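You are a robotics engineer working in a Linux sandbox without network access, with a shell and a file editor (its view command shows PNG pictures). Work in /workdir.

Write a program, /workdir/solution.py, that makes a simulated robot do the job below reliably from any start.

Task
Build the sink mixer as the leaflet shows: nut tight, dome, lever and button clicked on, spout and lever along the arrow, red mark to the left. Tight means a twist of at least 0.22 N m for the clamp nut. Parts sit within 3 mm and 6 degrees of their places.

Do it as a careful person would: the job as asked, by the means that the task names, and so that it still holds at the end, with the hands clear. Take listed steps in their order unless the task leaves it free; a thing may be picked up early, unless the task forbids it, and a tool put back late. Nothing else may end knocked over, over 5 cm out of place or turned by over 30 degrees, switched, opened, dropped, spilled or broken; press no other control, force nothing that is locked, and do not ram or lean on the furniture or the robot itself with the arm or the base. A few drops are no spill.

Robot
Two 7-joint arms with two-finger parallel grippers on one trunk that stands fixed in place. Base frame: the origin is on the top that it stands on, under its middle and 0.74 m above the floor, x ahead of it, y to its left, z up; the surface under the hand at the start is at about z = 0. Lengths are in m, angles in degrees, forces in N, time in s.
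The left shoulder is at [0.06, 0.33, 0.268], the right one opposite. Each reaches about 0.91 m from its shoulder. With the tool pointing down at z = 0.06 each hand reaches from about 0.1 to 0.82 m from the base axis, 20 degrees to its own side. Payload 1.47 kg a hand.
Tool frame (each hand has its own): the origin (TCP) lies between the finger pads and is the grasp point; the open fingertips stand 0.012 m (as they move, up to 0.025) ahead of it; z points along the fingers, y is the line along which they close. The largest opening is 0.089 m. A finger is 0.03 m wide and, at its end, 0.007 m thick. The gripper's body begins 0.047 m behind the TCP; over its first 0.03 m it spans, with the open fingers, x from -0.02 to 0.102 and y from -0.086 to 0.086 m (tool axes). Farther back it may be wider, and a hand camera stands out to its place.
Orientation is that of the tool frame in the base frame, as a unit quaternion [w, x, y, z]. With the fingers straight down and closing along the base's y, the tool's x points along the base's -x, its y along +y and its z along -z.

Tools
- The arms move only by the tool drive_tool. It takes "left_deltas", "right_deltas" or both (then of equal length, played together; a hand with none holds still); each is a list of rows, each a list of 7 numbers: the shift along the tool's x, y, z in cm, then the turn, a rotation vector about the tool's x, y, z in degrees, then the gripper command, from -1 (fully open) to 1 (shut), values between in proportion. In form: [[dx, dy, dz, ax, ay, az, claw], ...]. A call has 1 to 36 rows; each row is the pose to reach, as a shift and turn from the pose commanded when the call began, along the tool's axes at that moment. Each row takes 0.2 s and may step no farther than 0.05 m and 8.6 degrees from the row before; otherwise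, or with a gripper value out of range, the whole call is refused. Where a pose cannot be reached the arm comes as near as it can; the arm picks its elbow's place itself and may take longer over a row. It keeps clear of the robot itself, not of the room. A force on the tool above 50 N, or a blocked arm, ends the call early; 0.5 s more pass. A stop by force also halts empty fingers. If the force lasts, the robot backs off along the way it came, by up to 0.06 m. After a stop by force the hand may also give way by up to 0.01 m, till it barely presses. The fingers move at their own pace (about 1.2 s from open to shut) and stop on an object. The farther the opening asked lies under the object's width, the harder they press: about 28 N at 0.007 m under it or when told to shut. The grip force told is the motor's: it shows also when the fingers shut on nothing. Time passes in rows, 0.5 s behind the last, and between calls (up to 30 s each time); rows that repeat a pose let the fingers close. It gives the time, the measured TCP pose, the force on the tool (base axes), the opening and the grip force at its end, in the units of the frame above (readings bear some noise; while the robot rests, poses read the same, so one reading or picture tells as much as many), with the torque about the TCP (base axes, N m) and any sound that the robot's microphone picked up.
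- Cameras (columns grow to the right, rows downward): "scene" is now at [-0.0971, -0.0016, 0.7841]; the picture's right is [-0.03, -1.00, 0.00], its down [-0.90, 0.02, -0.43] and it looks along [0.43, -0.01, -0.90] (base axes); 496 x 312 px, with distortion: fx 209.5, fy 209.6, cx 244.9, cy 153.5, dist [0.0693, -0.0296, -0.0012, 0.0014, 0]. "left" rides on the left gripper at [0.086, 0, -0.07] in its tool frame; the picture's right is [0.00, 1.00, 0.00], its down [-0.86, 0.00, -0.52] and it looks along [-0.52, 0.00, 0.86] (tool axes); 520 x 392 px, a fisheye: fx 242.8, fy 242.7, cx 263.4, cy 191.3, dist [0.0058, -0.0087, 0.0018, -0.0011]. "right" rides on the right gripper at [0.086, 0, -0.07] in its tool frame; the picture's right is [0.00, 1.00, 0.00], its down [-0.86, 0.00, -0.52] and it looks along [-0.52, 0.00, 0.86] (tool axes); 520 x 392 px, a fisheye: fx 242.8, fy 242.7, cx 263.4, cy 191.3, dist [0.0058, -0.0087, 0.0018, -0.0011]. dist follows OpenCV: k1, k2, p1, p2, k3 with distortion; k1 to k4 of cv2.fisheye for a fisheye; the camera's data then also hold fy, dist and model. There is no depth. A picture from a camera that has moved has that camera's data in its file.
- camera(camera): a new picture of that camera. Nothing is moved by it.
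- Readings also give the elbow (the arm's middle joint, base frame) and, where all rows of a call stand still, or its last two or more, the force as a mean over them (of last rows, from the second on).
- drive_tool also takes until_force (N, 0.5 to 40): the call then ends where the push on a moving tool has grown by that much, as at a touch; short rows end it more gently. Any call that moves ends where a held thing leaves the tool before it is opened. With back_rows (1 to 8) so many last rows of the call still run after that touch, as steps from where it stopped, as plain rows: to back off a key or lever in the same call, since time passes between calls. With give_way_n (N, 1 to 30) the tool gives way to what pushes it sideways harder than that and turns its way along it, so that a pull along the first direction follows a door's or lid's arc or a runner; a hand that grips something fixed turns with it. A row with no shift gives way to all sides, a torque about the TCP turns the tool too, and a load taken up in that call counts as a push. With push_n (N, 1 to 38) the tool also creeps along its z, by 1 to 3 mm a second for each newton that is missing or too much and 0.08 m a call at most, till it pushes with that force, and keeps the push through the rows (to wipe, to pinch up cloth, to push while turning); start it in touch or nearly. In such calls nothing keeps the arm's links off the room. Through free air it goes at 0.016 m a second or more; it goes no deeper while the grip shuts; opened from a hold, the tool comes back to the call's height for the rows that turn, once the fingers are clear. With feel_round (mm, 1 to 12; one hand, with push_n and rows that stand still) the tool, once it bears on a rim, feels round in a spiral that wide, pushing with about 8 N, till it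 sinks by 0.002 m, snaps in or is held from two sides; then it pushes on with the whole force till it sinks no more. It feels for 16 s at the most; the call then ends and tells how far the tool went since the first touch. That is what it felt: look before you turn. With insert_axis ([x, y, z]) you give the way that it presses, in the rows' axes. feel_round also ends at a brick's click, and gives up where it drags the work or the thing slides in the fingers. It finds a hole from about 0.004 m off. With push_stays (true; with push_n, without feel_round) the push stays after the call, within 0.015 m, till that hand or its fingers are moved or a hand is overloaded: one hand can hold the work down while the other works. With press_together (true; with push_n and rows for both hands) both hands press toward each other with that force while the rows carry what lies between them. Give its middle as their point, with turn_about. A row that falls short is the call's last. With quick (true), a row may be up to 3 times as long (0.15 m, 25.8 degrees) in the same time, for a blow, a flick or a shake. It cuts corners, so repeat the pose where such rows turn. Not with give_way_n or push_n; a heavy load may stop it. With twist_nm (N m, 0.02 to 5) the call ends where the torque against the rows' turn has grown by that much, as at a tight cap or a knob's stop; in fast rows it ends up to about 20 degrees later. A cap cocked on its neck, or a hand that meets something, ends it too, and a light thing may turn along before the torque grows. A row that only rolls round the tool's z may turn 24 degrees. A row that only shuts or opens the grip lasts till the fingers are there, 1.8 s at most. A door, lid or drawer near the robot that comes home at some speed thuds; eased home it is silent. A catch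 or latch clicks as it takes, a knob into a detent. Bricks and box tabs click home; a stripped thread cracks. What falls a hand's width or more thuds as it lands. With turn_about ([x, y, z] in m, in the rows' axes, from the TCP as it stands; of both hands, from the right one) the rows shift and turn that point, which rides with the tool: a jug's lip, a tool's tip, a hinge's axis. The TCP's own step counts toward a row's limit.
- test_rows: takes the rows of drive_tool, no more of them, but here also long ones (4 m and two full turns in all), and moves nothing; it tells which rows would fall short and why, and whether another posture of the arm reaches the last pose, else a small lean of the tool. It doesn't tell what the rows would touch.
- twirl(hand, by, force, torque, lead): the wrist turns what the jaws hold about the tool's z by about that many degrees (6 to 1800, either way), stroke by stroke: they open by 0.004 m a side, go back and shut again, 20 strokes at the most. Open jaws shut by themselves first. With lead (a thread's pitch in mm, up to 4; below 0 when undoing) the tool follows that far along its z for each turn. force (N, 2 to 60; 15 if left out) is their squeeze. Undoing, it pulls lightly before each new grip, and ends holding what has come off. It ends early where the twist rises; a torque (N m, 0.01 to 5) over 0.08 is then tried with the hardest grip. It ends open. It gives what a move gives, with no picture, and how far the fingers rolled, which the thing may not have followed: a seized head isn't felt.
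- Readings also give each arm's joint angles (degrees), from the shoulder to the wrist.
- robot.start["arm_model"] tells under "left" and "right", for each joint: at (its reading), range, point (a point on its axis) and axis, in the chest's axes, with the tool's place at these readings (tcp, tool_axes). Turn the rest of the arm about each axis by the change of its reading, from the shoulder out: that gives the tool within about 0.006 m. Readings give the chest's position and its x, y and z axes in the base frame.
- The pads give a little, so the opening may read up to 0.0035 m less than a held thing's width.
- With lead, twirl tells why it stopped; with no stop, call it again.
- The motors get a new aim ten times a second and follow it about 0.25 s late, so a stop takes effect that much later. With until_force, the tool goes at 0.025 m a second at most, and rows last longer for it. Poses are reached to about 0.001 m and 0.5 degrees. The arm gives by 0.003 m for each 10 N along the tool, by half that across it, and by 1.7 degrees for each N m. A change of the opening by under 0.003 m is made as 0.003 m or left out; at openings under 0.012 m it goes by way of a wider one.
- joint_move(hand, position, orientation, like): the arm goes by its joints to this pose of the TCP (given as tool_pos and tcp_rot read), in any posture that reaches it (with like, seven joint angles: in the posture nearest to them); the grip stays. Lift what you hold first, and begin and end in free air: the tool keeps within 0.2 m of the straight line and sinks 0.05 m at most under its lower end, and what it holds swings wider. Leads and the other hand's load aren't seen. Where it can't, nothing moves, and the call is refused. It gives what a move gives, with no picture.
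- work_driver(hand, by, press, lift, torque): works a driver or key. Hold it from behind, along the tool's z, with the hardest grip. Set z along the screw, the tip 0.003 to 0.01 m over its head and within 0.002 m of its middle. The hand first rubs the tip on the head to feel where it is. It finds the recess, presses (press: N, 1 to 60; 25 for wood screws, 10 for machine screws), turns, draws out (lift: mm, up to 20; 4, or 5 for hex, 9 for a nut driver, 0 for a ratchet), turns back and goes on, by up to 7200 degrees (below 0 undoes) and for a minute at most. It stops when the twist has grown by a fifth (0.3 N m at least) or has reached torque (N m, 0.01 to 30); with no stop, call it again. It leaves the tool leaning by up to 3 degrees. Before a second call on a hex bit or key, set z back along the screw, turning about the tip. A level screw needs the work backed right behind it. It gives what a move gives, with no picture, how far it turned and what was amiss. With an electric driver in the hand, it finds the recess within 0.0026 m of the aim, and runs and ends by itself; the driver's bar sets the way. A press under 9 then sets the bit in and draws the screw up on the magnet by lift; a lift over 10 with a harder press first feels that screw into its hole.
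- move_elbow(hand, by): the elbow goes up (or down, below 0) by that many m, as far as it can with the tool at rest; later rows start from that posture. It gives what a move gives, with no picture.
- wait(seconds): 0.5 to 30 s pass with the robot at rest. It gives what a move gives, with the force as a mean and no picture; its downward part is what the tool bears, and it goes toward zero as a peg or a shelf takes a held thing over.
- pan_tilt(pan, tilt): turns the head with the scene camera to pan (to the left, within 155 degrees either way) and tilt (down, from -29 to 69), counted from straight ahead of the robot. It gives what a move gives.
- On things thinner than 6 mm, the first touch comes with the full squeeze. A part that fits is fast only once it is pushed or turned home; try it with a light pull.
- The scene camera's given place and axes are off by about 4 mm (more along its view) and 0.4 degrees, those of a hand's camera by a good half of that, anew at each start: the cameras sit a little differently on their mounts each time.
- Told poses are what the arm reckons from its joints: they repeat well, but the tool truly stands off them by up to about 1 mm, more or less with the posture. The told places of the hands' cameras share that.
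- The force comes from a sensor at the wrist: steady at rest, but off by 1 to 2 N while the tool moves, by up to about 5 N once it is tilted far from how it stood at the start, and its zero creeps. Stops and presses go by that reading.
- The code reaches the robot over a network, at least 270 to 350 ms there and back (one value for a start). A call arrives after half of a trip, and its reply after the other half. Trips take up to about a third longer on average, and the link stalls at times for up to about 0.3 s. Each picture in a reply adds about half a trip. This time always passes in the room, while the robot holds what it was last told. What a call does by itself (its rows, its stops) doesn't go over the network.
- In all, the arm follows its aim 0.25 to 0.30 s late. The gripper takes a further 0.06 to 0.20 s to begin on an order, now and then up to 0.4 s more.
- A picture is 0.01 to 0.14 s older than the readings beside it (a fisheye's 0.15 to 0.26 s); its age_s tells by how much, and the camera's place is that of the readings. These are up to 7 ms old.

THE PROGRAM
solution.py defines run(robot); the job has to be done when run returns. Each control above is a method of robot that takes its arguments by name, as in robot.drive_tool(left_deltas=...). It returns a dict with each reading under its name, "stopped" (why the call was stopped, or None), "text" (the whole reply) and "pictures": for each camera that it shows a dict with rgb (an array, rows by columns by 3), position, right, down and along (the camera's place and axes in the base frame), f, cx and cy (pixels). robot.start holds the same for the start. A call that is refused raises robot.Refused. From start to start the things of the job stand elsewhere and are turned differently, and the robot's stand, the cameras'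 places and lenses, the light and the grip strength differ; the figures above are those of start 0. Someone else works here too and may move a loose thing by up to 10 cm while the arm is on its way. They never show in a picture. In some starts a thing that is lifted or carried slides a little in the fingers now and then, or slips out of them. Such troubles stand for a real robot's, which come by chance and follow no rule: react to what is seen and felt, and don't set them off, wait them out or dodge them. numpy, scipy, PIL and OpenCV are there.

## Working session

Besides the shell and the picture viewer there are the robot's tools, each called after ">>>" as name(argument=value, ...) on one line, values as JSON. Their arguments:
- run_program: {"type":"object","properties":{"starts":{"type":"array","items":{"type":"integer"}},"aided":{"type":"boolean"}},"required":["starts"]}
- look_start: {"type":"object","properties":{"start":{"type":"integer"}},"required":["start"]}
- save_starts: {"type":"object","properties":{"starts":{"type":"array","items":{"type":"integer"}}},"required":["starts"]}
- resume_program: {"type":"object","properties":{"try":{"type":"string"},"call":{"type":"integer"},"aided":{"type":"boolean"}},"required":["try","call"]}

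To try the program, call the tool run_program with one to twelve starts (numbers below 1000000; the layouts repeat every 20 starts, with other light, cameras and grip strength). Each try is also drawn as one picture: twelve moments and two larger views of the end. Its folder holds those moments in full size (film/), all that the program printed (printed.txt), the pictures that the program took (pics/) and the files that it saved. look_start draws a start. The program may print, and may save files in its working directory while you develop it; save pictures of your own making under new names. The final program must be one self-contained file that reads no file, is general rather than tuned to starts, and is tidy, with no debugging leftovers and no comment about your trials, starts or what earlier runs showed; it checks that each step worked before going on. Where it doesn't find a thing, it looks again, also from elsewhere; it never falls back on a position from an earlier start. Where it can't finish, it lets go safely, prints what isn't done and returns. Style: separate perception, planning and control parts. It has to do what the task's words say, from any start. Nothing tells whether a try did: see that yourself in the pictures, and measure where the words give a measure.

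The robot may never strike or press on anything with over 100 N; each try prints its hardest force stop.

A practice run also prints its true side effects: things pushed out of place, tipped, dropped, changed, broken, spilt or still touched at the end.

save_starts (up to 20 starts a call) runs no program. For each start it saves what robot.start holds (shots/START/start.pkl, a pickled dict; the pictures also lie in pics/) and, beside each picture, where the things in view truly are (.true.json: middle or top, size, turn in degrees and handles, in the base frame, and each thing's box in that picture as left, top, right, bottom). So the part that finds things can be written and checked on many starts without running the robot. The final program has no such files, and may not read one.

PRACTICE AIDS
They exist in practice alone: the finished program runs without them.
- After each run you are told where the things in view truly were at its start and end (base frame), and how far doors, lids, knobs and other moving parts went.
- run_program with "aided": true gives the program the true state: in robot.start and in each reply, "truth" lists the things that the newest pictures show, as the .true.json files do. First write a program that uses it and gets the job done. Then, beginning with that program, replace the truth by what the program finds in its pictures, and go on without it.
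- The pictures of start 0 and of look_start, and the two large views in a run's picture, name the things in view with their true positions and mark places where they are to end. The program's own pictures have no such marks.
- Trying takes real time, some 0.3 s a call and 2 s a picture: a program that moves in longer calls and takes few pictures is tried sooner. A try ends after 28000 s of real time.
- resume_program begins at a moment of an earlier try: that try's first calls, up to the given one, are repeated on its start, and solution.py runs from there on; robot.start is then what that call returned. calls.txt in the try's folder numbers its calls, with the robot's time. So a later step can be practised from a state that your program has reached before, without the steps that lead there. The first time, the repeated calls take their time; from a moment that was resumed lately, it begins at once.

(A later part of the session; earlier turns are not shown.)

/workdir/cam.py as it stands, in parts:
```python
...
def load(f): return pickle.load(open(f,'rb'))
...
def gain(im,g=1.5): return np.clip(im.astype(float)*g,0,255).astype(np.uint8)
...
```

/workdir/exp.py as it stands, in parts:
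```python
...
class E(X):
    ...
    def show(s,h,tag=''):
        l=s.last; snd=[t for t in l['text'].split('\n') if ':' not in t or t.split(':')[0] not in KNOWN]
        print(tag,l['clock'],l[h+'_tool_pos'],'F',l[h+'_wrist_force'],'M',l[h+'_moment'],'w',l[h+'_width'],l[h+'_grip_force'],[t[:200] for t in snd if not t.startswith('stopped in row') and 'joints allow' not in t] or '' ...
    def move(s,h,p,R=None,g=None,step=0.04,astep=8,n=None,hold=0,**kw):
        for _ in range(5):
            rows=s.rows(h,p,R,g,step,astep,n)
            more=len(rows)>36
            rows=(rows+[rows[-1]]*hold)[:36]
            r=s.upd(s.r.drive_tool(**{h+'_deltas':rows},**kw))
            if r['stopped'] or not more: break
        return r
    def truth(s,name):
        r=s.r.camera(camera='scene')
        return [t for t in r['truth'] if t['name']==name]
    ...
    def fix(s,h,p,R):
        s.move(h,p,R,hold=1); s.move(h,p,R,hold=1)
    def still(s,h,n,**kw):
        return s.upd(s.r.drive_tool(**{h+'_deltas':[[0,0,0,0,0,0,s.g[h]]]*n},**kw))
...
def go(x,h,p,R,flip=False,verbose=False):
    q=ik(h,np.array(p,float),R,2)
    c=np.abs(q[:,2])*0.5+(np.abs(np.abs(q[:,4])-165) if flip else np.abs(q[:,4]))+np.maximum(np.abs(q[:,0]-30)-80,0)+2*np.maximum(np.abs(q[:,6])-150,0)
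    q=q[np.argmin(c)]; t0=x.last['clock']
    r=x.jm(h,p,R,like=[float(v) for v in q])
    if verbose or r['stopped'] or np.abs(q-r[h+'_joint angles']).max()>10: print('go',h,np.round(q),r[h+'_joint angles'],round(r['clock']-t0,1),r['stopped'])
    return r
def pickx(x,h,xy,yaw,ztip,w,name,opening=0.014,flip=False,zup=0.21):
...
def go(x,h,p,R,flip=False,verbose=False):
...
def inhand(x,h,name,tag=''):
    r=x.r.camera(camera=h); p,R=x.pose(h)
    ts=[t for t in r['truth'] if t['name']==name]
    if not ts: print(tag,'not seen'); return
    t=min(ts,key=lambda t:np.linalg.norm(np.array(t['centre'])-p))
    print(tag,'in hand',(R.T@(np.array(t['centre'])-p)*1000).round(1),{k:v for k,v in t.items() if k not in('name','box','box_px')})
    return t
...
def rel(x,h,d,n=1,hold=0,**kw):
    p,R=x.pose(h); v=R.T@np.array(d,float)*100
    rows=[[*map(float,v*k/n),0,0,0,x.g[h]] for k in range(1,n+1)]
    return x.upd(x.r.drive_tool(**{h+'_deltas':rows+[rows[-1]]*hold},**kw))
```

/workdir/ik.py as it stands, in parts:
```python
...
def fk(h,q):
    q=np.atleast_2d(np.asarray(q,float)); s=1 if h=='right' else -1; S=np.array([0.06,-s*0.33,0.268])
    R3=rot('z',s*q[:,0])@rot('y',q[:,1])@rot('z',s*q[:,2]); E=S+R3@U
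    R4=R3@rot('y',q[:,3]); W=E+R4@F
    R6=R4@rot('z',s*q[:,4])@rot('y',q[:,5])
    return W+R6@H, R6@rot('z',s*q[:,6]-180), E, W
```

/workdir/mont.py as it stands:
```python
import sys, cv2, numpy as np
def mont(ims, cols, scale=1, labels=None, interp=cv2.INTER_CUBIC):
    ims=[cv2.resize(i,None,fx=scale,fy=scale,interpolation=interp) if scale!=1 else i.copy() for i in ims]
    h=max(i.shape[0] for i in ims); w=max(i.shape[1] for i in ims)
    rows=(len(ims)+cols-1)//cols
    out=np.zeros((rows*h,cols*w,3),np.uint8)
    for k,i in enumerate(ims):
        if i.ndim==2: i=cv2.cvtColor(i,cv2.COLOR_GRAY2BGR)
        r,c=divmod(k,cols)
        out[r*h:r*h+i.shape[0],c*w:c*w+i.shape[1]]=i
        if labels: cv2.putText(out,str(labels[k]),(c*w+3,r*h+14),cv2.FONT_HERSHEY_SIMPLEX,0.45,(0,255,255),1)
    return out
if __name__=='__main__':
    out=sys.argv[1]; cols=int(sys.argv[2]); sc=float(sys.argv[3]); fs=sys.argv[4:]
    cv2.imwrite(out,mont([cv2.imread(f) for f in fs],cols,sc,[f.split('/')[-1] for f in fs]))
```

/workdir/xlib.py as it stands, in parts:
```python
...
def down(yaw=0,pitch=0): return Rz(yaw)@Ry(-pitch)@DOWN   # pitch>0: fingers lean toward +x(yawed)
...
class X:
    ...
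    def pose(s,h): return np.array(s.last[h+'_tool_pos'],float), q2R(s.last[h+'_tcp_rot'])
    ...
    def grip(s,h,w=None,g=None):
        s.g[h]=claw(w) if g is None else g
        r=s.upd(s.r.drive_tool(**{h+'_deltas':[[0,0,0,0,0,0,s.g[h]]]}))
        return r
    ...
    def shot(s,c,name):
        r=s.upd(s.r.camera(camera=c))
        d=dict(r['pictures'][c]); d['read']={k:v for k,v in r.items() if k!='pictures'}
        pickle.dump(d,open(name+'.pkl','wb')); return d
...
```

>>> resume_program(try="017_start0", call=77, aided=true)

```text
start 0: the program ran to its end; ended at 141 s after 22 calls; force stops 0; side effects: tap spout is still touched; picture: runs/019_start0/film.png
truly, at the start (base frame, m): base ring middle [0.189, 0.269, 0.005], turned 114.0 degrees; slip ring middle [0.324, 0.41, 0.021], turned -75.0 degrees; swivel spout middle [0.495, 0.35, 0.021], turned -177.0 degrees; slip ring middle [0.347, 0.323, 0.021], turned -75.0 degrees; tap cartridge middle [0.241, -0.167, 0.033], turned -170.0 degrees; clamp nut middle [0.318, -0.307, 0.011], turned -8.0 degrees; dome cover middle [0.119, -0.143, 0.008], turned -8.0 degrees; tap lever middle [0.379, -0.15, 0.014], turned -106.0 degrees; index button middle [0.314, -0.24, 0.008], turned 18.0 degrees; mixer leaflet middle [0.662, 0.045, 0.133], turned -91.0 degrees; ring rest middle [0.335, 0.367, 0.012], turned -75.0 degrees
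truly, at the end (base frame, m): base ring middle [0.36, 0.05, 0.035], turned 24.0 degrees; slip ring middle [0.36, 0.05, 0.088], turned -45.0 degrees; swivel spout middle [0.285, 0.051, 0.175], turned -90.0 degrees; slip ring middle [0.347, 0.323, 0.021], turned -75.0 degrees; tap cartridge middle [0.241, -0.167, 0.033], turned -170.0 degrees; clamp nut middle [0.318, -0.307, 0.011], turned -8.0 degrees; dome cover middle [0.119, -0.143, 0.008], turned -8.0 degrees; tap lever middle [0.379, -0.15, 0.014], turned -106.0 degrees; index button middle [0.314, -0.24, 0.008], turned 18.0 degrees; mixer leaflet middle [0.662, 0.045, 0.133], turned -91.0 degrees; ring rest middle [0.335, 0.367, 0.012], turned -75.0 degrees
pivot [-0.38, -0.33, -0.88] [-0.02, -0.06, 0.02]
zero [-0.4, -0.04, 0.67] [0.02, -0.06, 0.02]
grip 124.7 [0.4965, 0.3284, 0.0413] F [-1.4, -0.4, 0.5] M [-0.2, -0.08, -0.04] w 0.0241 28.0 
lifted [-0.44, 0.5, -2.05] [-0.11, -0.08, 0.0]
 in hand [22.5 -0.4 20.1] {'centre': [0.494, 0.351, 0.22], 'size': [0.05, 0.197, 0.042], 'yaw': -177.0, 'tilt': 0, 'foot_top_z': [0.198, 0.241]}
go left [  49.  -19.   -0.  134.   -0.   65. -132.] [49.9, -18.9, -1.3, 134.1, -0.5, 64.8, -131.6] 6.6 None
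above 139.5 [0.3074, 0.0505, 0.1952] F [-0.2, 0.0, -2.1] M [0.0, -0.11, 0.01] w 0.0241 27.6 
 in hand [22.4  0.3 20.2] {'centre': [0.285, 0.051, 0.175], 'size': [0.05, 0.197, 0.042], 'yaw': -90.0, 'tilt': 0, 'foot_top_z': [0.154, 0.196]}
```

```bash
cd /workdir; cat > shf.py <<'EOF'
import sys,glob,os
from cam import *
from mont import mont
d=sorted(glob.glob(f'runs/{int(sys.argv[1]):03d}_*'))[0]
fs=sorted(glob.glob(d+'/*.pkl'),key=os.path.getmtime)
if len(sys.argv)>2: fs=[f for f in fs if any(k in os.path.basename(f) for k in sys.argv[2:])]
ims=[gain(load(f)['rgb'][0:360,93:433][::-1,::-1,::-1],1.3) for f in fs]
cv2.imwrite('v/m.png',mont(ims,min(len(ims),4),1.4,[os.path.basename(f) for f in fs]))
EOF
python3 shf.py 19; tail -4 runs/019_start0/calls.txt
```

```text
96 138.1 s drive_tool
97 139.5 s drive_tool
98 139.8 s camera
99 140.4 s camera
```

View /workdir/v/m.png

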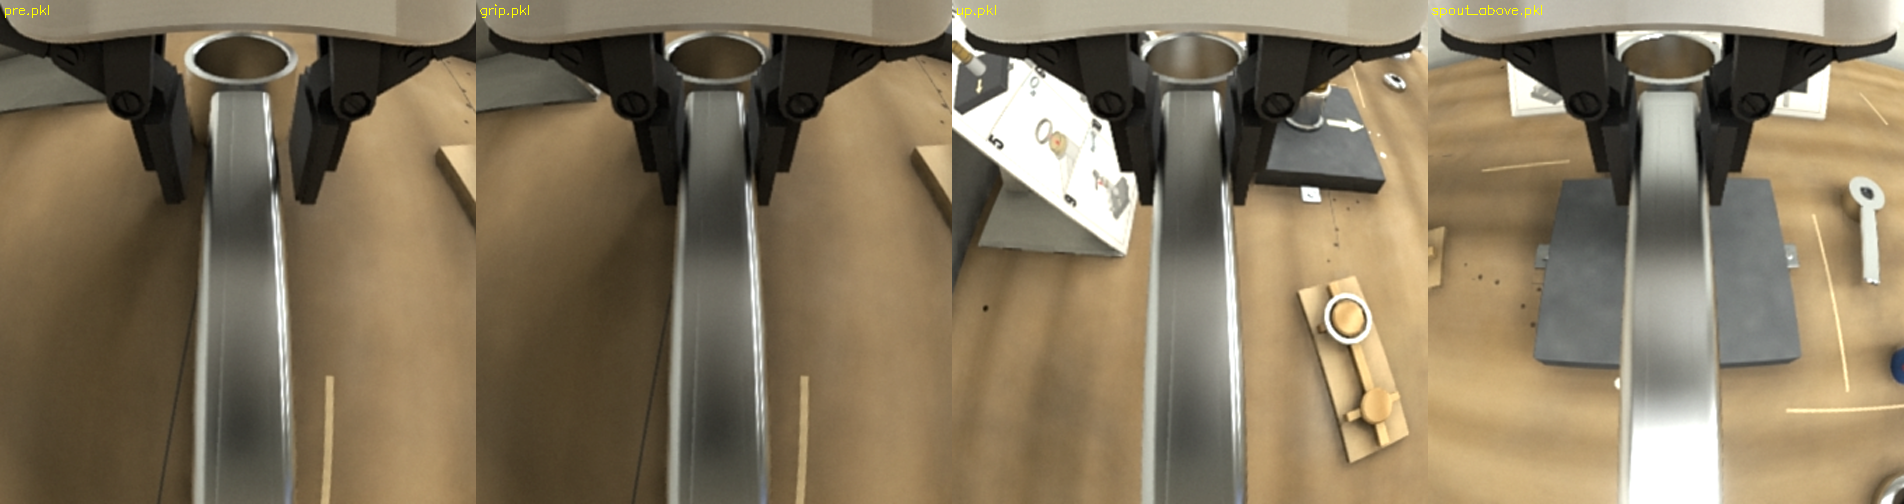

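```bash
cd /workdir; cat > solution.py <<'EOF'
import sys; sys.path.insert(0,'/workdir')
from exp import *
def run(robot):
    x=E(robot); h='left'; x.g[h]=1
    rel(x,h,[0.001,0,-0.006],n=2,hold=1); x.show(h,'s')
    for k in range(16):
        rel(x,h,[0,0,-0.004],n=2,hold=2); x.show(h,'dn'); t=inhand(x,h,'swivel spout')
        if x.last[h+'_wrist_force'][2]>8 or t['tilt']>5: break
    x.shot(h,'in')
EOF
```

```text
(no output)
```

>>> resume_program(try="019_start0", call=99, aided=true)

```text
start 0: the program ran to its end; ended at 179 s after 34 calls; force stops 0; side effects: tap spout is still touched; picture: runs/020_start0/film.png
truly, at the start (base frame, m): base ring middle [0.189, 0.269, 0.005], turned 114.0 degrees; slip ring middle [0.324, 0.41, 0.021], turned -75.0 degrees; swivel spout middle [0.495, 0.35, 0.021], turned -177.0 degrees; slip ring middle [0.347, 0.323, 0.021], turned -75.0 degrees; tap cartridge middle [0.241, -0.167, 0.033], turned -170.0 degrees; clamp nut middle [0.318, -0.307, 0.011], turned -8.0 degrees; dome cover middle [0.119, -0.143, 0.008], turned -8.0 degrees; tap lever middle [0.379, -0.15, 0.014], turned -106.0 degrees; index button middle [0.314, -0.24, 0.008], turned 18.0 degrees; mixer leaflet middle [0.662, 0.045, 0.133], turned -91.0 degrees; ring rest middle [0.335, 0.367, 0.012], turned -75.0 degrees
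truly, at the end (base frame, m): base ring middle [0.36, 0.05, 0.035], turned 24.0 degrees; slip ring middle [0.36, 0.05, 0.088], turned -45.0 degrees; swivel spout middle [0.287, 0.05, 0.11], turned -90.0 degrees; slip ring middle [0.347, 0.323, 0.021], turned -75.0 degrees; tap cartridge middle [0.241, -0.167, 0.033], turned -170.0 degrees; clamp nut middle [0.318, -0.307, 0.011], turned -8.0 degrees; dome cover middle [0.119, -0.143, 0.008], turned -8.0 degrees; tap lever middle [0.379, -0.15, 0.014], turned -106.0 degrees; index button middle [0.314, -0.24, 0.008], turned 18.0 degrees; ring rest middle [0.335, 0.367, 0.012], turned -75.0 degrees; mixer leaflet middle [0.662, 0.045, 0.133], turned -91.0 degrees
 hand [21.7  0.  19.9] {'centre': [0.287, 0.051, 0.145], 'size': [0.05, 0.197, 0.042], 'yaw': -90.0, 'tilt': 0, 'foot_top_z': [0.123, 0.166]}
dn 157.3 [0.3091, 0.0507, 0.1613] F [-0.5, -0.5, -1.7] M [0.06, -0.14, 0.01] w 0.0241 27.9 
 in hand [22.1  0.1 20.3] {'centre': [0.287, 0.051, 0.141], 'size': [0.05, 0.197, 0.042], 'yaw': -90.0, 'tilt': 0, 'foot_top_z': [0.12, 0.162]}
dn 159.5 [0.3087, 0.0508, 0.1567] F [-0.7, -0.8, -1.8] M [0.0, -0.15, -0.03] w 0.0241 28.3 
 in hand [21.7  0.  20.7] {'centre': [0.287, 0.051, 0.136], 'size': [0.05, 0.197, 0.042], 'yaw': -90.0, 'tilt': 0, 'foot_top_z': [0.115, 0.158]}
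dn 161.7 [0.3089, 0.0508, 0.1527] F [-0.7, -0.2, -1.7] M [-0.03, -0.13, -0.01] w 0.0241 28.2 
 in hand [21.9  0.  20.7] {'centre': [0.287, 0.051, 0.132], 'size': [0.05, 0.197, 0.042], 'yaw': -90.0, 'tilt': 0, 'foot_top_z': [0.111, 0.154]}
dn 163.9 [0.3088, 0.0508, 0.149] F [-0.6, 0.1, -1.9] M [-0.03, -0.14, 0.0] w 0.0241 28.1 
 in hand [21.8  0.  21. ] {'centre': [0.287, 0.051, 0.128], 'size': [0.05, 0.197, 0.042], 'yaw': -90.0, 'tilt': 0, 'foot_top_z': [0.107, 0.15]}
dn 166.1 [0.3089, 0.0508, 0.1449] F [-0.7, -0.4, -2.2] M [0.03, -0.16, 0.0] w 0.0241 27.8 
 in hand [21.9  0.  19.9] {'centre': [0.287, 0.051, 0.125], 'size': [0.05, 0.197, 0.042], 'yaw': -90.0, 'tilt': 0, 'foot_top_z': [0.103, 0.146]}
dn 168.4 [0.3085, 0.0511, 0.1406] F [-0.3, -0.3, -2.2] M [-0.03, -0.14, -0.01] w 0.0241 27.6 
 in hand [21.5 -0.3 20.6] {'centre': [0.287, 0.051, 0.12], 'size': [0.05, 0.197, 0.042], 'yaw': -90.0, 'tilt': 0, 'foot_top_z': [0.099, 0.141]}
dn 170.6 [0.3087, 0.051, 0.1366] F [-0.5, -0.5, -1.9] M [0.05, -0.12, 0.0] w 0.0241 27.9 
 in hand [21.7 -0.2 20.6] {'centre': [0.287, 0.051, 0.116], 'size': [0.05, 0.197, 0.042], 'yaw': -90.0, 'tilt': 0, 'foot_top_z': [0.095, 0.138]}
dn 173.0 [0.3088, 0.0507, 0.133] F [-0.7, 0.0, -2.2] M [-0.02, -0.15, 0.0] w 0.0241 27.5 
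 in hand [21.8  0.1 20. ] {'centre': [0.287, 0.051, 0.113], 'size': [0.05, 0.197, 0.042], 'yaw': -90.0, 'tilt': 0, 'foot_top_z': [0.091, 0.134]}
dn 175.3 [0.3087, 0.0507, 0.1314] F [-2.0, 1.4, 4.8] M [0.03, -0.2, 0.03] w 0.0241 27.8 
 in hand [21.8  0.2 20.3] {'centre': [0.287, 0.051, 0.111], 'size': [0.05, 0.197, 0.042], 'yaw': -90.0, 'tilt': 0, 'foot_top_z': [0.089, 0.132]}
dn 177.6 [0.3086, 0.0506, 0.1313] F [-4.7, 1.9, 11.0] M [0.07, -0.26, 0.07] w 0.0241 27.6 
 in hand [21.8 -0.7 21.1] {'centre': [0.287, 0.05, 0.11], 'size': [0.05, 0.197, 0.042], 'yaw': -90.0, 'tilt': 1, 'foot_top_z': [0.088, 0.133]}
```

```bash
cd /workdir; tail -3 runs/020_start0/calls.txt; cat > solution.py <<'EOF'
import sys; sys.path.insert(0,'/workdir')
from exp import *
def run(robot):
    x=E(robot); h='left'; x.g[h]=1
    rel(x,h,[0,0,0.003],hold=1); x.grip(h,0.04); rel(x,h,[0,0,0.08],n=2)
    x.move(h,[*B,0.22],down(0)); x.shot(h,'spout_done')
    t=[t for t in x.truth('slip ring') if t['centre'][2]<0.05][0]
    pickx(x,h,t['centre'][:2],t['yaw']+135,0.0185,0.0504,'slip')
    go(x,h,[*B,0.21],down(180))
    x.fix(h,[*B,0.174],down(180)); x.show(h,'above'); x.shot(h,'slip_above'); inhand(x,h,'slip ring')
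    rel(x,h,[0,0,-0.022],n=11,until_force=6); x.show(h,'in'); x.shot(h,'slip_in'); inhand(x,h,'slip ring')
    assert x.pose(h)[0][2]<0.158
    x.grip(h,0.064); rel(x,h,[0,0,0.05],n=2); x.shot(h,'slip_done')
    go(x,h,[0.33,0.48,0.3],down(0))
    h='right'
    t=x.truth('tap cartridge')[0]; print(t)
    pickx(x,h,t['centre'][:2],t['yaw']-90+180,0.036,0.0244,'cart',zup=0.25)
    go(x,h,[*B,0.25],down(BYAW))
    x.fix(h,[*B,0.214],down(BYAW)); x.show(h,'above'); x.shot(h,'cart_above'); inhand(x,h,'tap cartridge')
    rel(x,h,[0,0,-0.05],n=20,until_force=6); x.show(h,'in'); x.shot(h,'cart_in'); inhand(x,h,'tap cartridge')
EOF
```

```text
131 177.6 s drive_tool
132 178.0 s camera
133 178.5 s camera
```

>>> resume_program(try="020_start0", call=133, aided=true)

```text
start 0: the program ran to its end; ended at 243 s after 45 calls; force stops 0; side effects: tap cartridge is still touched; picture: runs/021_start0/film.png
truly, at the start (base frame, m): base ring middle [0.189, 0.269, 0.005], turned 114.0 degrees; slip ring middle [0.324, 0.41, 0.021], turned -75.0 degrees; swivel spout middle [0.495, 0.35, 0.021], turned -177.0 degrees; slip ring middle [0.347, 0.323, 0.021], turned -75.0 degrees; tap cartridge middle [0.241, -0.167, 0.033], turned -170.0 degrees; clamp nut middle [0.318, -0.307, 0.011], turned -8.0 degrees; dome cover middle [0.119, -0.143, 0.008], turned -8.0 degrees; tap lever middle [0.379, -0.15, 0.014], turned -106.0 degrees; index button middle [0.314, -0.24, 0.008], turned 18.0 degrees; mixer leaflet middle [0.662, 0.045, 0.133], turned -91.0 degrees; ring rest middle [0.335, 0.367, 0.012], turned -75.0 degrees
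truly, at the end (base frame, m): base ring middle [0.36, 0.05, 0.035], turned 24.0 degrees; slip ring middle [0.36, 0.05, 0.088], turned -45.0 degrees; swivel spout middle [0.287, 0.051, 0.109], turned -91.0 degrees; slip ring middle [0.36, 0.05, 0.135], turned 42.0 degrees; tap cartridge middle [0.36, 0.051, 0.178], turned -91.0 degrees; clamp nut middle [0.318, -0.307, 0.011], turned -8.0 degrees; dome cover middle [0.119, -0.143, 0.008], turned -8.0 degrees; tap lever middle [0.379, -0.15, 0.014], turned -106.0 degrees; index button middle [0.314, -0.24, 0.008], turned 18.0 degrees; ring rest middle [0.335, 0.367, 0.012], turned -75.0 degrees; mixer leaflet middle [0.662, 0.045, 0.133], turned -91.0 degrees
down 193.2 [0.3474, 0.3233, 0.0408] F [-0.3, 0.1, 0.5] M [-0.02, -0.05, 0.01] w 0.0644 0.0 
grip 195.5 [0.3474, 0.3233, 0.041] F [-0.3, 0.1, 0.5] M [-0.02, -0.05, 0.01] w 0.0499 27.3 
lifted 197.9 [0.3464, 0.3232, 0.2102] F [0.0, 0.0, 0.3] M [0.0, 0.0, 0.01] w 0.0499 27.1 
above 205.4 [0.3597, 0.0491, 0.1741] F [-0.6, 0.0, 0.4] M [0.0, -0.09, 0.01] w 0.0499 27.0 
 in hand [ 0.3  0.3 20.1] {'centre': [0.36, 0.049, 0.154], 'size': [0.05, 0.05, 0.005], 'yaw': 45.0, 'tilt': 0, 'foot_top_z': [0.151, 0.156]}
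in 209.8 [0.3596, 0.0495, 0.1557] F [-0.4, 0.4, 0.4] M [-0.05, -0.04, 0.01] w 0.0499 27.6 
 in hand [ 0.4 -0.3 20.7] {'centre': [0.36, 0.05, 0.135], 'size': [0.05, 0.05, 0.005], 'yaw': 45.0, 'tilt': 2, 'foot_top_z': [0.132, 0.139]}
{'name': 'tap cartridge', 'centre': [0.241, -0.167, 0.033], 'size': [0.035, 0.038, 0.066], 'yaw': -170.0, 'tilt': 0, 'foot_top_z': [0.0, 0.066]}
down 228.8 [0.2417, -0.1667, 0.0615] F [-0.2, -0.3, -0.1] M [0.05, -0.02, 0.0] w 0.0383 0.0 
grip 230.6 [0.2416, -0.1668, 0.0614] F [-0.4, -0.3, 0.0] M [0.03, -0.03, 0.0] w 0.0241 28.3 
lifted 233.1 [0.2394, -0.1679, 0.2495] F [-0.4, 0.3, -0.6] M [-0.03, -0.04, -0.02] w 0.0241 27.7 
above 238.9 [0.3601, 0.0499, 0.214] F [-0.3, -0.3, -0.8] M [0.05, -0.04, 0.0] w 0.0241 27.7 
 in hand [-0.9  0.1 28. ] {'centre': [0.361, 0.05, 0.186], 'size': [0.035, 0.038, 0.066], 'yaw': -91.0, 'tilt': 0, 'foot_top_z': [0.153, 0.219]}
in 242.0 [0.3594, 0.0506, 0.2063] F [-1.2, -0.4, 0.1] M [0.05, -0.01, 0.01] w 0.0241 27.5 
 in hand [-0.6  0.6 28.3] {'centre': [0.36, 0.051, 0.178], 'size': [0.035, 0.038, 0.066], 'yaw': -91.0, 'tilt': 0, 'foot_top_z': [0.145, 0.211]}
```

```bash
cd /workdir; python3 shf.py 21 spout_done slip_above slip_in slip_done cart; tail -3 runs/021_start0/calls.txt; cat > solution.py <<'EOF'
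import sys; sys.path.insert(0,'/workdir')
from exp import *
def run(robot):
    x=E(robot); h='right'; x.g[h]=1
    x.still(h,3,push_n=8,feel_round=3); x.show(h,'feel'); inhand(x,h,'tap cartridge'); x.shot(h,'cart_feel'); print(x.last['text'])
EOF
```

```text
176 242.0 s drive_tool
177 242.3 s camera
178 242.8 s camera
```

View /workdir/v/m.png

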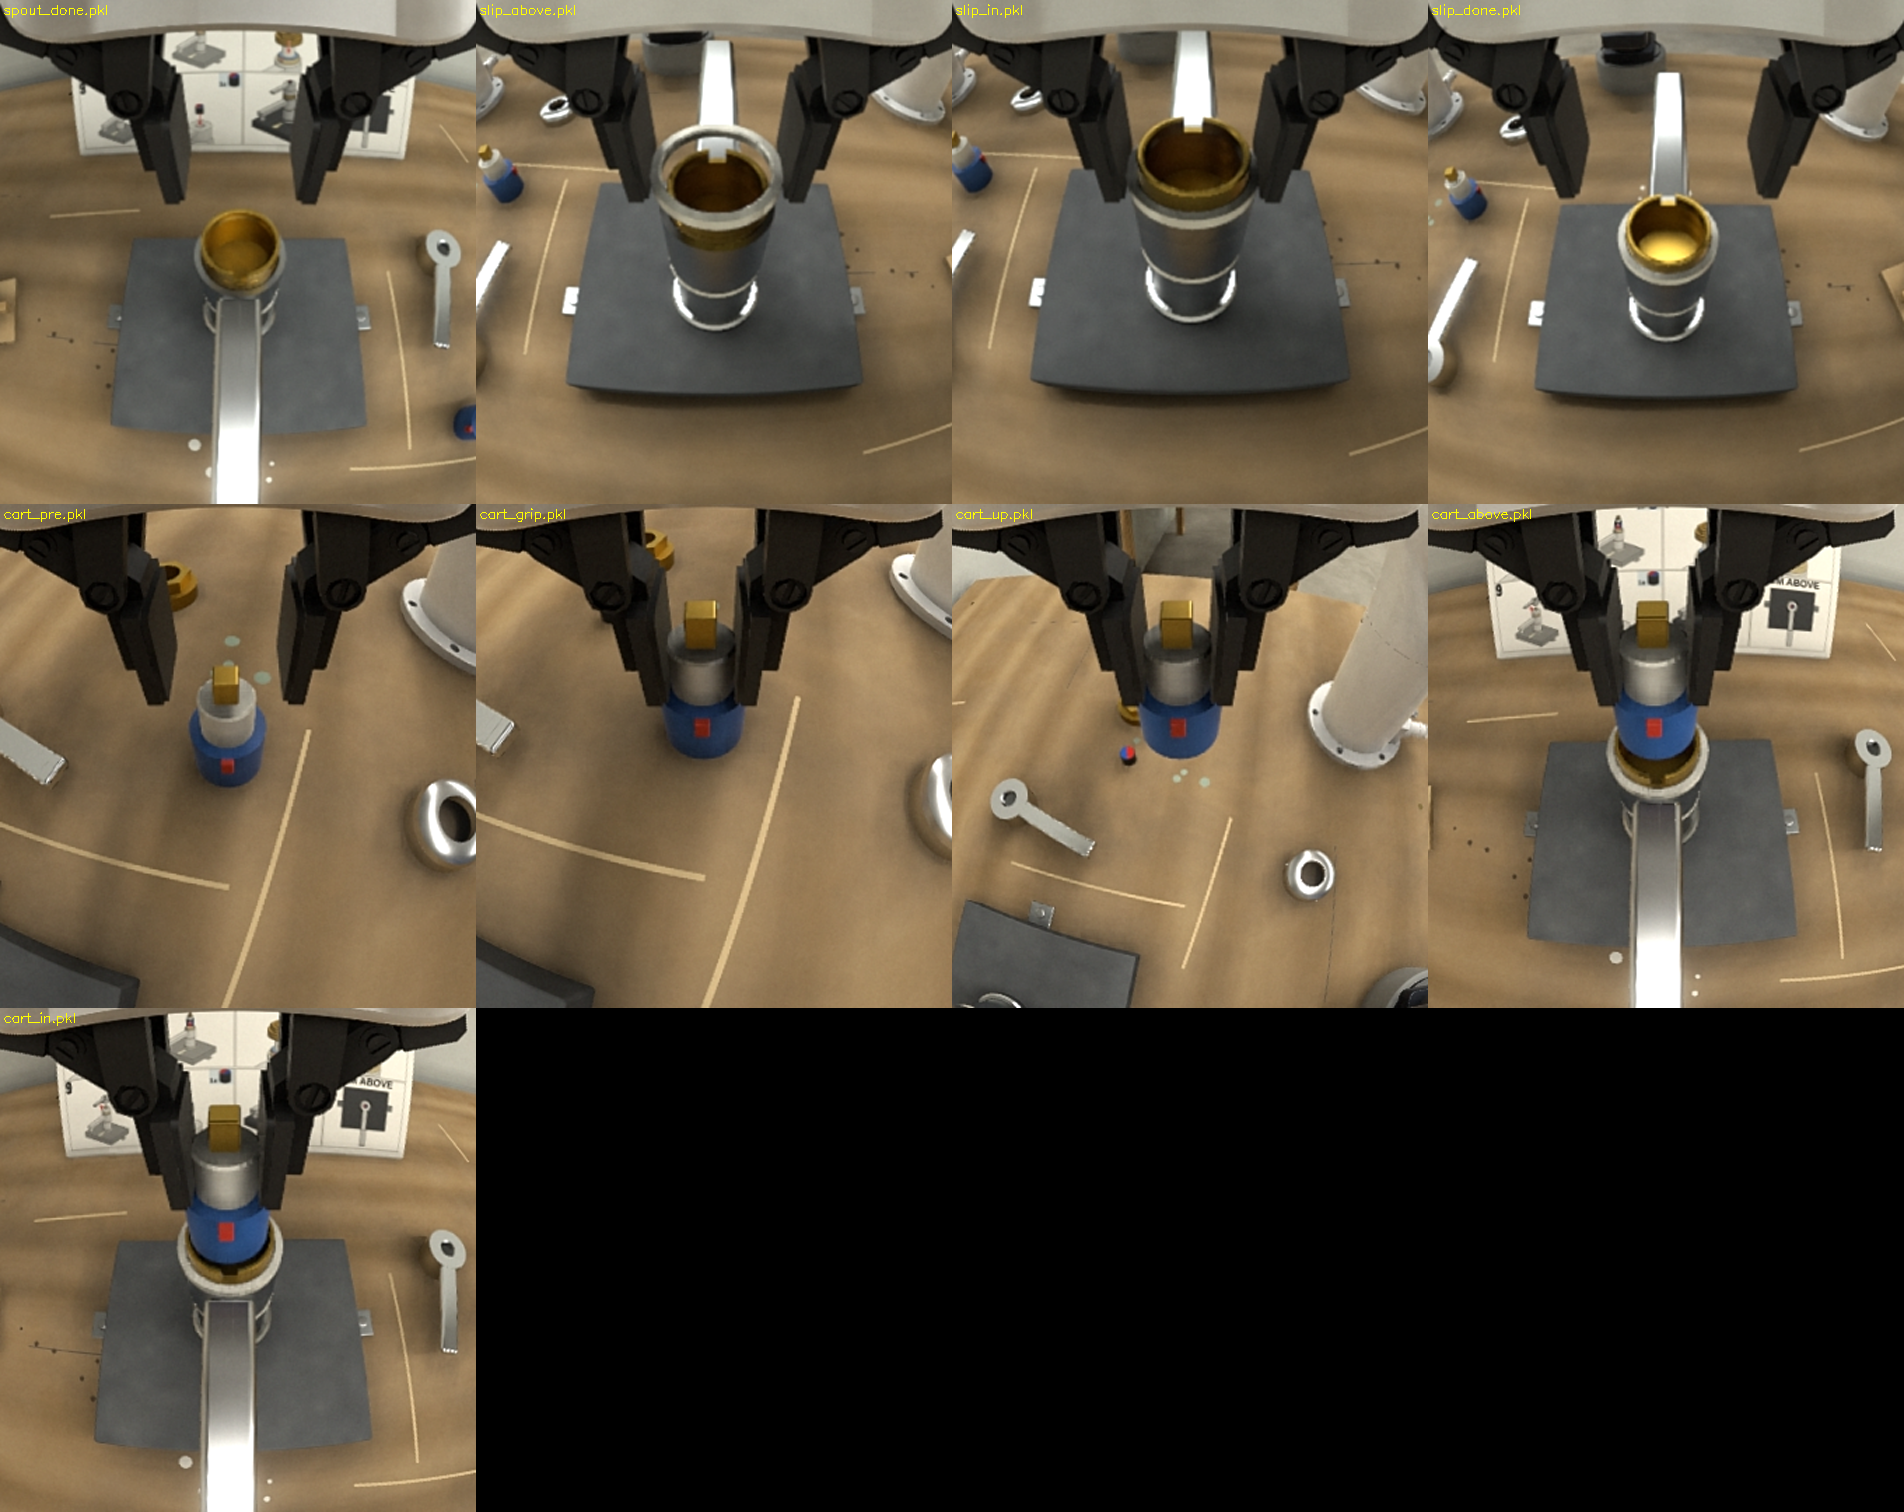

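>>> resume_program(try="021_start0", call=178, aided=true)

```text
start 0: the program ran to its end; ended at 249 s after 3 calls; force stops 0; side effects: tap cartridge is still touched; picture: runs/022_start0/film.png
truly, at the start (base frame, m): base ring middle [0.189, 0.269, 0.005], turned 114.0 degrees; slip ring middle [0.324, 0.41, 0.021], turned -75.0 degrees; swivel spout middle [0.495, 0.35, 0.021], turned -177.0 degrees; slip ring middle [0.347, 0.323, 0.021], turned -75.0 degrees; tap cartridge middle [0.241, -0.167, 0.033], turned -170.0 degrees; clamp nut middle [0.318, -0.307, 0.011], turned -8.0 degrees; dome cover middle [0.119, -0.143, 0.008], turned -8.0 degrees; tap lever middle [0.379, -0.15, 0.014], turned -106.0 degrees; index button middle [0.314, -0.24, 0.008], turned 18.0 degrees; mixer leaflet middle [0.662, 0.045, 0.133], turned -91.0 degrees; ring rest middle [0.335, 0.367, 0.012], turned -75.0 degrees
truly, at the end (base frame, m): base ring middle [0.36, 0.05, 0.035], turned 24.0 degrees; slip ring middle [0.36, 0.05, 0.088], turned -45.0 degrees; swivel spout middle [0.287, 0.051, 0.109], turned -91.0 degrees; slip ring middle [0.36, 0.05, 0.135], turned 42.0 degrees; tap cartridge middle [0.359, 0.05, 0.149], turned -91.0 degrees; clamp nut middle [0.318, -0.307, 0.011], turned -8.0 degrees; dome cover middle [0.119, -0.143, 0.008], turned -8.0 degrees; tap lever middle [0.379, -0.15, 0.014], turned -106.0 degrees; index button middle [0.314, -0.24, 0.008], turned 18.0 degrees; mixer leaflet middle [0.662, 0.045, 0.133], turned -91.0 degrees; ring rest middle [0.335, 0.367, 0.012], turned -75.0 degrees
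feel 247.8 [0.358, 0.0499, 0.1775] F [-0.2, -0.7, 0.4] M [0.07, -0.01, -0.01] w 0.0241 28.2 ['the right tool went since the first touch: [-0.0007, -0.0007, -0.0282]']
 in hand [-1.   0.2 28.5] {'centre': [0.359, 0.05, 0.149], 'size': [0.035, 0.038, 0.066], 'yaw': -91.0, 'tilt': 0, 'foot_top_z': [0.116, 0.182]}
taken
```

```bash
cd /workdir; cat > solution.py <<'EOF'
import sys; sys.path.insert(0,'/workdir')
from exp import *
def run(robot):
    x=E(robot); h='right'; x.g[h]=1
    x.grip(h,0.04); rel(x,h,[0,0,0.06],n=2); x.shot(h,'cart_done'); inhand(x,h,'tap cartridge')
    t=x.truth('clamp nut')[0]; print(t)
    pickx(x,h,t['centre'][:2],-60,0.004,0.05,'nut',zup=0.25)
    P=B+[-0.0007,0]
    go(x,h,[*P,0.25],down(-150),verbose=True)
    x.fix(h,[*P,0.206],down(-150)); x.show(h,'above'); x.shot(h,'nut_above'); inhand(x,h,'clamp nut')
    rel(x,h,[0,0,-0.05],n=20,until_force=5); x.show(h,'in'); x.shot(h,'nut_in'); inhand(x,h,'clamp nut')
EOF
```

```text
(no output)
```

>>> resume_program(try="022_start0", call=181, aided=true)

```text
start 0: the program ran to its end; ended at 279 s after 22 calls; force stops 0; side effects: tap nut is still touched; picture: runs/023_start0/film.png
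truly, at the start (base frame, m): base ring middle [0.189, 0.269, 0.005], turned 114.0 degrees; slip ring middle [0.324, 0.41, 0.021], turned -75.0 degrees; swivel spout middle [0.495, 0.35, 0.021], turned -177.0 degrees; slip ring middle [0.347, 0.323, 0.021], turned -75.0 degrees; tap cartridge middle [0.241, -0.167, 0.033], turned -170.0 degrees; clamp nut middle [0.318, -0.307, 0.011], turned -8.0 degrees; dome cover middle [0.119, -0.143, 0.008], turned -8.0 degrees; tap lever middle [0.379, -0.15, 0.014], turned -106.0 degrees; index button middle [0.314, -0.24, 0.008], turned 18.0 degrees; mixer leaflet middle [0.662, 0.045, 0.133], turned -91.0 degrees; ring rest middle [0.335, 0.367, 0.012], turned -75.0 degrees
truly, at the end (base frame, m): base ring middle [0.36, 0.05, 0.035], turned 24.0 degrees; slip ring middle [0.36, 0.05, 0.088], turned -45.0 degrees; swivel spout middle [0.287, 0.051, 0.109], turned -91.0 degrees; slip ring middle [0.36, 0.05, 0.135], turned 42.0 degrees; tap cartridge middle [0.359, 0.05, 0.149], turned -91.0 degrees; clamp nut middle [0.36, 0.05, 0.156], turned -98.0 degrees; dome cover middle [0.119, -0.143, 0.008], turned -8.0 degrees; tap lever middle [0.379, -0.15, 0.014], turned -106.0 degrees; index button middle [0.314, -0.24, 0.008], turned 18.0 degrees; mixer leaflet middle [0.662, 0.045, 0.133], turned -91.0 degrees; ring rest middle [0.335, 0.367, 0.012], turned -75.0 degrees
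 in hand [-1.3  0.9 88.3] {'centre': [0.359, 0.05, 0.149], 'size': [0.035, 0.038, 0.066], 'yaw': -91.0, 'tilt': 0, 'foot_top_z': [0.116, 0.182]}
{'name': 'clamp nut', 'centre': [0.318, -0.307, 0.011], 'size': [0.05, 0.05, 0.022], 'yaw': -8.0, 'tilt': 0, 'foot_top_z': [0.0, 0.022]}
down 261.1 [0.3178, -0.307, 0.0261] F [-0.3, -0.2, 0.0] M [0.03, -0.03, 0.0] w 0.0647 0.1 
grip 263.3 [0.3179, -0.307, 0.0263] F [-0.2, -0.4, 0.0] M [0.06, -0.04, -0.01] w 0.0496 27.3 
lifted 265.9 [0.3183, -0.3068, 0.2497] F [0.0, -0.5, -0.9] M [0.08, 0.01, -0.01] w 0.0496 27.0 
go right [ 46.   2.   6. 111.  -0.  67.  22.] [41.7, 2.0, 10.4, 111.1, -0.5, 66.9, 22.1] 4.3 None
above 273.0 [0.3594, 0.0503, 0.2055] F [-0.1, -0.4, -0.9] M [0.06, 0.0, -0.01] w 0.0496 27.4 
 in hand [ 0.5  0.6 15.5] {'centre': [0.36, 0.05, 0.19], 'size': [0.05, 0.05, 0.022], 'yaw': -99.0, 'tilt': 0, 'foot_top_z': [0.179, 0.202]}
in 278.1 [0.3598, 0.0497, 0.1699] F [1.3, 1.3, -4.3] M [-0.01, -0.08, -0.02] w 0.0496 27.3 
 in hand [ 0.4 -0.2 13.9] {'centre': [0.36, 0.05, 0.156], 'size': [0.05, 0.05, 0.022], 'yaw': -98.0, 'tilt': 0, 'foot_top_z': [0.145, 0.167]}
```

```bash
cd /workdir; tail -3 runs/023_start0/calls.txt; cat > solution.py <<'EOF'
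import sys; sys.path.insert(0,'/workdir')
from exp import *
def run(robot):
    x=E(robot); h='right'; x.g[h]=1
    for k in range(8):
        r=x.upd(robot.twirl(hand=h,by=360,force=20,torque=0.35,lead=1.5)); x.show(h,'twirl'); print(r['stopped'],r[h+'_joint angles'][6]); inhand(x,h,'clamp nut'); x.shot(h,f'tw{k}')
        if r['stopped'] or 'tight' in r['text']: break
    print(r['text'])
EOF
```

```text
201 278.1 s drive_tool
202 278.4 s camera
203 279.0 s camera
```

>>> resume_program(try="023_start0", call=203, aided=true)

```text
start 0: the program ran to its end; ended at 384 s after 9 calls; force stops 0; side effects: none; picture: runs/024_start0/film.png
truly, at the start (base frame, m): base ring middle [0.189, 0.269, 0.005], turned 114.0 degrees; slip ring middle [0.324, 0.41, 0.021], turned -75.0 degrees; swivel spout middle [0.495, 0.35, 0.021], turned -177.0 degrees; slip ring middle [0.347, 0.323, 0.021], turned -75.0 degrees; tap cartridge middle [0.241, -0.167, 0.033], turned -170.0 degrees; clamp nut middle [0.318, -0.307, 0.011], turned -8.0 degrees; dome cover middle [0.119, -0.143, 0.008], turned -8.0 degrees; tap lever middle [0.379, -0.15, 0.014], turned -106.0 degrees; index button middle [0.314, -0.24, 0.008], turned 18.0 degrees; mixer leaflet middle [0.662, 0.045, 0.133], turned -91.0 degrees; ring rest middle [0.335, 0.367, 0.012], turned -75.0 degrees
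truly, at the end (base frame, m): base ring middle [0.36, 0.05, 0.035], turned 24.0 degrees; slip ring middle [0.36, 0.05, 0.088], turned -45.0 degrees; swivel spout middle [0.287, 0.051, 0.109], turned -91.0 degrees; slip ring middle [0.36, 0.05, 0.135], turned 42.0 degrees; tap cartridge middle [0.359, 0.05, 0.149], turned -91.0 degrees; clamp nut middle [0.36, 0.05, 0.15], turned -95.0 degrees; dome cover middle [0.119, -0.143, 0.008], turned -8.0 degrees; tap lever middle [0.379, -0.15, 0.014], turned -106.0 degrees; index button middle [0.314, -0.24, 0.008], turned 18.0 degrees; mixer leaflet middle [0.662, 0.045, 0.133], turned -91.0 degrees; ring rest middle [0.335, 0.367, 0.012], turned -75.0 degrees
twirl 309.6 [0.3594, 0.0493, 0.1704] F [-0.1, -0.4, -0.2] M [0.05, -0.01, -0.01] w 0.0739 0.1 ['fingers rolled: 360.0', 'strokes: 4']
None 22.4
 in hand [ 1.  -0.  17.4] {'centre': [0.36, 0.05, 0.153], 'size': [0.05, 0.05, 0.022], 'yaw': -96.0, 'tilt': 0, 'foot_top_z': [0.142, 0.164]}
twirl 342.4 [0.3601, 0.0496, 0.1689] F [-0.4, -0.5, 0.0] M [0.07, -0.05, -0.01] w 0.0739 0.0 ['fingers rolled: 360.0', 'strokes: 4']
None 22.6
 in hand [ 0.3 -0.1 17.9] {'centre': [0.36, 0.05, 0.151], 'size': [0.05, 0.05, 0.022], 'yaw': -96.0, 'tilt': 0, 'foot_top_z': [0.14, 0.162]}
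twirl 383.0 [0.36, 0.0497, 0.1669] F [-0.1, -0.5, -0.1] M [0.08, 0.0, -0.01] w 0.0739 0.2 ['fingers rolled: 312.0', 'strokes: 5', 'stopped: the twist at the wrist rose to the torque asked for']
the twist at the wrist rose to the torque asked for 22.5
 in hand [ 0.3  0.1 16.9] {'centre': [0.36, 0.05, 0.15], 'size': [0.05, 0.05, 0.022], 'yaw': -95.0, 'tilt': 0, 'foot_top_z': [0.139, 0.161]}
clock: 383.0
left_tool_pos: [0.3297, 0.4799, 0.3001]
left_tcp_rot: [-0.002, 0.002, 1.0, -0.001]
left_wrist_force: [-1.0, -0.3, 0.7]
left_mean force: [-0.99, -0.28, 0.79]
left_moment: [0.04, -0.15, 0.01]
left_width: 0.0641
left_grip_force: 0.1
left_joint angles: [-31.8, -33.4, 2.2, 135.2, 1.2, 78.4, 149.6]
left_elbow: [-0.039, 0.2661, 0.5421]
right_tool_pos: [0.36, 0.0497, 0.1669]
right_tcp_rot: [-0.008, 0.965, 0.261, -0.007]
right_wrist_force: [-0.1, -0.5, -0.1]
right_mean force: [-0.1, -0.48, -0.05]
right_moment: [0.08, 0.0, -0.01]
right_width: 0.0739
right_grip_force: 0.2
right_joint angles: [29.8, 7.2, 22.1, 119.4, -1.8, 54.1, 22.5]
right_elbow: [0.1241, -0.2711, 0.5531]
chest position: [-0.0001, -0.0002, 0.2679]
chest axes: [[1.0, 0.0, 0.0], [0.0, 1.0, 0.0], [0.0, 0.0, 1.0]]
head pan, tilt: [-1.5, 64.2]
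fingers rolled: 312.0
strokes: 5
stopped: the twist at the wrist rose to the torque asked for
```

```bash
cd /workdir; tail -2 runs/024_start0/calls.txt; cat > solution.py <<'EOF'
import sys; sys.path.insert(0,'/workdir')
from exp import *
def run(robot):
    x=E(robot); h='right'; x.g[h]=-0.6; x.g['left']=-0.5
    x.grip(h,g=1); x.show(h,'grip')
    r=x.upd(robot.drive_tool(right_deltas=[[0,0,0,0,0,0.5*k,1] for k in range(1,21)],twist_nm=0.35)); x.show(h,'twist'); print(r['right_joint angles'][6]); inhand(x,h,'clamp nut')
    x.grip(h,0.064); rel(x,h,[0,0,0.06],n=2); x.shot(h,'nut_done'); inhand(x,h,'clamp nut')
    go(x,h,[0.4,-0.45,0.3],down(0))
    t=x.truth('dome cover')[0]; print(t)
    pickx(x,h,t['centre'][:2],-240,0.001,0.05,'dome',zup=0.25,flip=True)
    P=B+[0,-0.0005]
    go(x,h,[*P,0.25],down(-180),verbose=False)
    x.fix(h,[*P,0.21],down(-180)); x.show(h,'above'); x.shot(h,'dome_above'); inhand(x,h,'dome cover')
    rel(x,h,[0,0,-0.05],n=20,until_force=5); x.show(h,'in'); x.shot(h,'dome_in'); inhand(x,h,'dome cover')
EOF
```

```text
211 383.3 s camera
212 383.8 s camera
```

>>> resume_program(try="024_start0", call=212, aided=true)

```text
start 0: the program crashed; ended at 423 s after 22 calls; force stops 0; side effects: tap dome is still touched; picture: runs/025_start0/film.png
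truly, at the start (base frame, m): base ring middle [0.189, 0.269, 0.005], turned 114.0 degrees; slip ring middle [0.324, 0.41, 0.021], turned -75.0 degrees; swivel spout middle [0.495, 0.35, 0.021], turned -177.0 degrees; slip ring middle [0.347, 0.323, 0.021], turned -75.0 degrees; tap cartridge middle [0.241, -0.167, 0.033], turned -170.0 degrees; clamp nut middle [0.318, -0.307, 0.011], turned -8.0 degrees; dome cover middle [0.119, -0.143, 0.008], turned -8.0 degrees; tap lever middle [0.379, -0.15, 0.014], turned -106.0 degrees; index button middle [0.314, -0.24, 0.008], turned 18.0 degrees; mixer leaflet middle [0.662, 0.045, 0.133], turned -91.0 degrees; ring rest middle [0.335, 0.367, 0.012], turned -75.0 degrees
truly, at the end (base frame, m): base ring middle [0.36, 0.05, 0.035], turned 24.0 degrees; slip ring middle [0.36, 0.05, 0.088], turned -45.0 degrees; swivel spout middle [0.287, 0.051, 0.109], turned -91.0 degrees; slip ring middle [0.36, 0.05, 0.135], turned 42.0 degrees; tap cartridge middle [0.359, 0.05, 0.149], turned -91.0 degrees; clamp nut middle [0.36, 0.05, 0.15], turned -96.0 degrees; dome cover middle [0.151, -0.044, 0.235], turned -8.0 degrees; tap lever middle [0.379, -0.15, 0.014], turned -106.0 degrees; index button middle [0.314, -0.24, 0.008], turned 18.0 degrees; ring rest middle [0.335, 0.367, 0.012], turned -75.0 degrees
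hand [ 1.7  1.2 77.4] {'centre': [0.36, 0.05, 0.15], 'size': [0.05, 0.05, 0.022], 'yaw': -96.0, 'tilt': 0, 'foot_top_z': [0.139, 0.161]}
{'name': 'dome cover', 'centre': [0.119, -0.143, 0.008], 'size': [0.05, 0.05, 0.016], 'yaw': -8.0, 'tilt': 0, 'foot_top_z': [0.0, 0.017]}
go right [ -11.  -15.   73.  122. -164.  -63.  -66.] [-11.3, -15.4, 72.5, 122.5, -163.6, -62.9, -67.0] 5.5 None
near 411.3 [0.1184, -0.1437, 0.1206] F [-0.1, -0.3, 0.1] M [0.03, 0.0, 0.0] w 0.0644 0.2 
down 415.1 [0.1198, -0.1436, 0.0238] F [-0.1, -0.3, 0.1] M [0.06, -0.01, 0.0] w 0.0644 0.1 
grip 417.3 [0.1195, -0.1436, 0.0238] F [-0.3, -0.3, 0.2] M [0.05, -0.01, -0.01] w 0.0496 27.5 
lifted 421.5 [0.1508, -0.0439, 0.2506] F [-0.1, -0.4, -0.5] M [0.05, -0.02, -0.01] w 0.0496 27.4 
path min z 0.25 max x 0.456
Traceback (most recent call last):
  File "/workdir/exp.py", line 73, in go
    r=x.jm(h,p,R,like=[float(v) for v in q])
  File "/workdir/xlib.py", line 40, in jm
    return s.upd(s.r.joint_move(hand=h,position=[float(v) for v in p],orientation=R2q(R),**kw))
                 ~~~~~~~~~~~~~~^^^^^^^^^^^^^^^^^^^^^^^^^^^^^^^^^^^^^^^^^^^^^^^^^^^^^^^^^^^^^^^
Refused: it found no way there; nothing moved

During handling of the above exception, another exception occurred:

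Traceback (most recent call last):
  File "solution.py", line 12, in run
    go(x,h,[*P,0.25],down(-180),verbose=False)
    ~~^^^^^^^^^^^^^^^^^^^^^^^^^^^^^^^^^^^^^^^^
  File "/workdir/exp.py", line 76, in go
    jgo(x,h,q,verbose=True)
    ~~~^^^^^^^^^^^^^^^^^^^^
  File "/workdir/exp.py", line 66, in jgo
    r=x.jm(h,p[0],R[0],like=[float(v) for v in qi])
  File "/workdir/xlib.py", line 40, in jm
    return s.upd(s.r.joint_move(hand=h,position=[float(v) for v in p],orientation=R2q(R),**kw))
                 ~~~~~~~~~~~~~~^^^^^^^^^^^^^^^^^^^^^^^^^^^^^^^^^^^^^^^^^^^^^^^^^^^^^^^^^^^^^^^
Refused: it found no way there; nothing moved
```

```bash
cd /workdir; cat >> exp.py <<'EOF'
def jgo(x,h,q,verbose=False,depth=0):
    q0=np.array(x.last[h+'_joint angles']); p,R,_,_=fk(h,q)
    try:
        r=x.jm(h,p[0],R[0],like=[float(v) for v in q])
        if verbose: print('ok',q0.round(),q.round(),r[h+'_joint angles'])
    except x.r.Refused as e:
        print('refused',q0.round(),q.round(),p.round(3),e)
        if np.abs(q-q0).max()<8: raise
        jgo(x,h,(q+q0)/2,verbose); jgo(x,h,q,verbose)
EOF
head -c 900 runs/025_start0/printed.txt; tail -2 runs/025_start0/calls.txt; cat > solution.py <<'EOF'
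import sys; sys.path.insert(0,'/workdir')
from exp import *
def run(robot):
    x=E(robot); h='right'; x.g[h]=1; x.g['left']=-0.5
    P=B+[0,-0.0005]
    go(x,h,[*P,0.25],down(-180),verbose=False)
    x.fix(h,[*P,0.21],down(-180)); x.show(h,'above'); x.shot(h,'dome_above'); inhand(x,h,'dome cover')
    rel(x,h,[0,0,-0.05],n=20,until_force=5); x.show(h,'in'); x.shot(h,'dome_in'); inhand(x,h,'dome cover')
EOF
```

```text
grip 386.2 [0.3602, 0.0497, 0.167] F [0.0, -0.7, 0.0] M [-0.03, -0.09, -0.21] w 0.0496 27.7 
twist 394.4 [0.3603, 0.0497, 0.1668] F [0.4, -0.9, 0.2] M [0.04, -0.03, 0.47] w 0.0499 27.5 
31.8
 in hand [-0.  -0.2 16.8] {'centre': [0.36, 0.05, 0.15], 'size': [0.05, 0.05, 0.022], 'yaw': -96.0, 'tilt': 0, 'foot_top_z': [0.139, 0.161]}
 in hand [ 1.7  1.2 77.4] {'centre': [0.36, 0.05, 0.15], 'size': [0.05, 0.05, 0.022], 'yaw': -96.0, 'tilt': 0, 'foot_top_z': [0.139, 0.161]}
{'name': 'dome cover', 'centre': [0.119, -0.143, 0.008], 'size': [0.05, 0.05, 0.016], 'yaw': -8.0, 'tilt': 0, 'foot_top_z': [0.0, 0.017]}
go right [ -11.  -15.   73.  122. -164.  -63.  -66.] [-11.3, -15.4, 72.5, 122.5, -163.6, -62.9, -67.0] 5.5 None
near 411.3 [0.1184, -0.1437, 0.1206] F [-0.1, -0.3, 0.1] M [0.03, 0.0, 0.0] w 0.0644 0.2 
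down 415.1 [0.1198, -0.1436, 0.0238] F [-0.1, -0.3, 0.1] M [0.06, -0.01, 0.0] w 0.0644 231 421.5 s drive_tool
232 421.8 s camera
```

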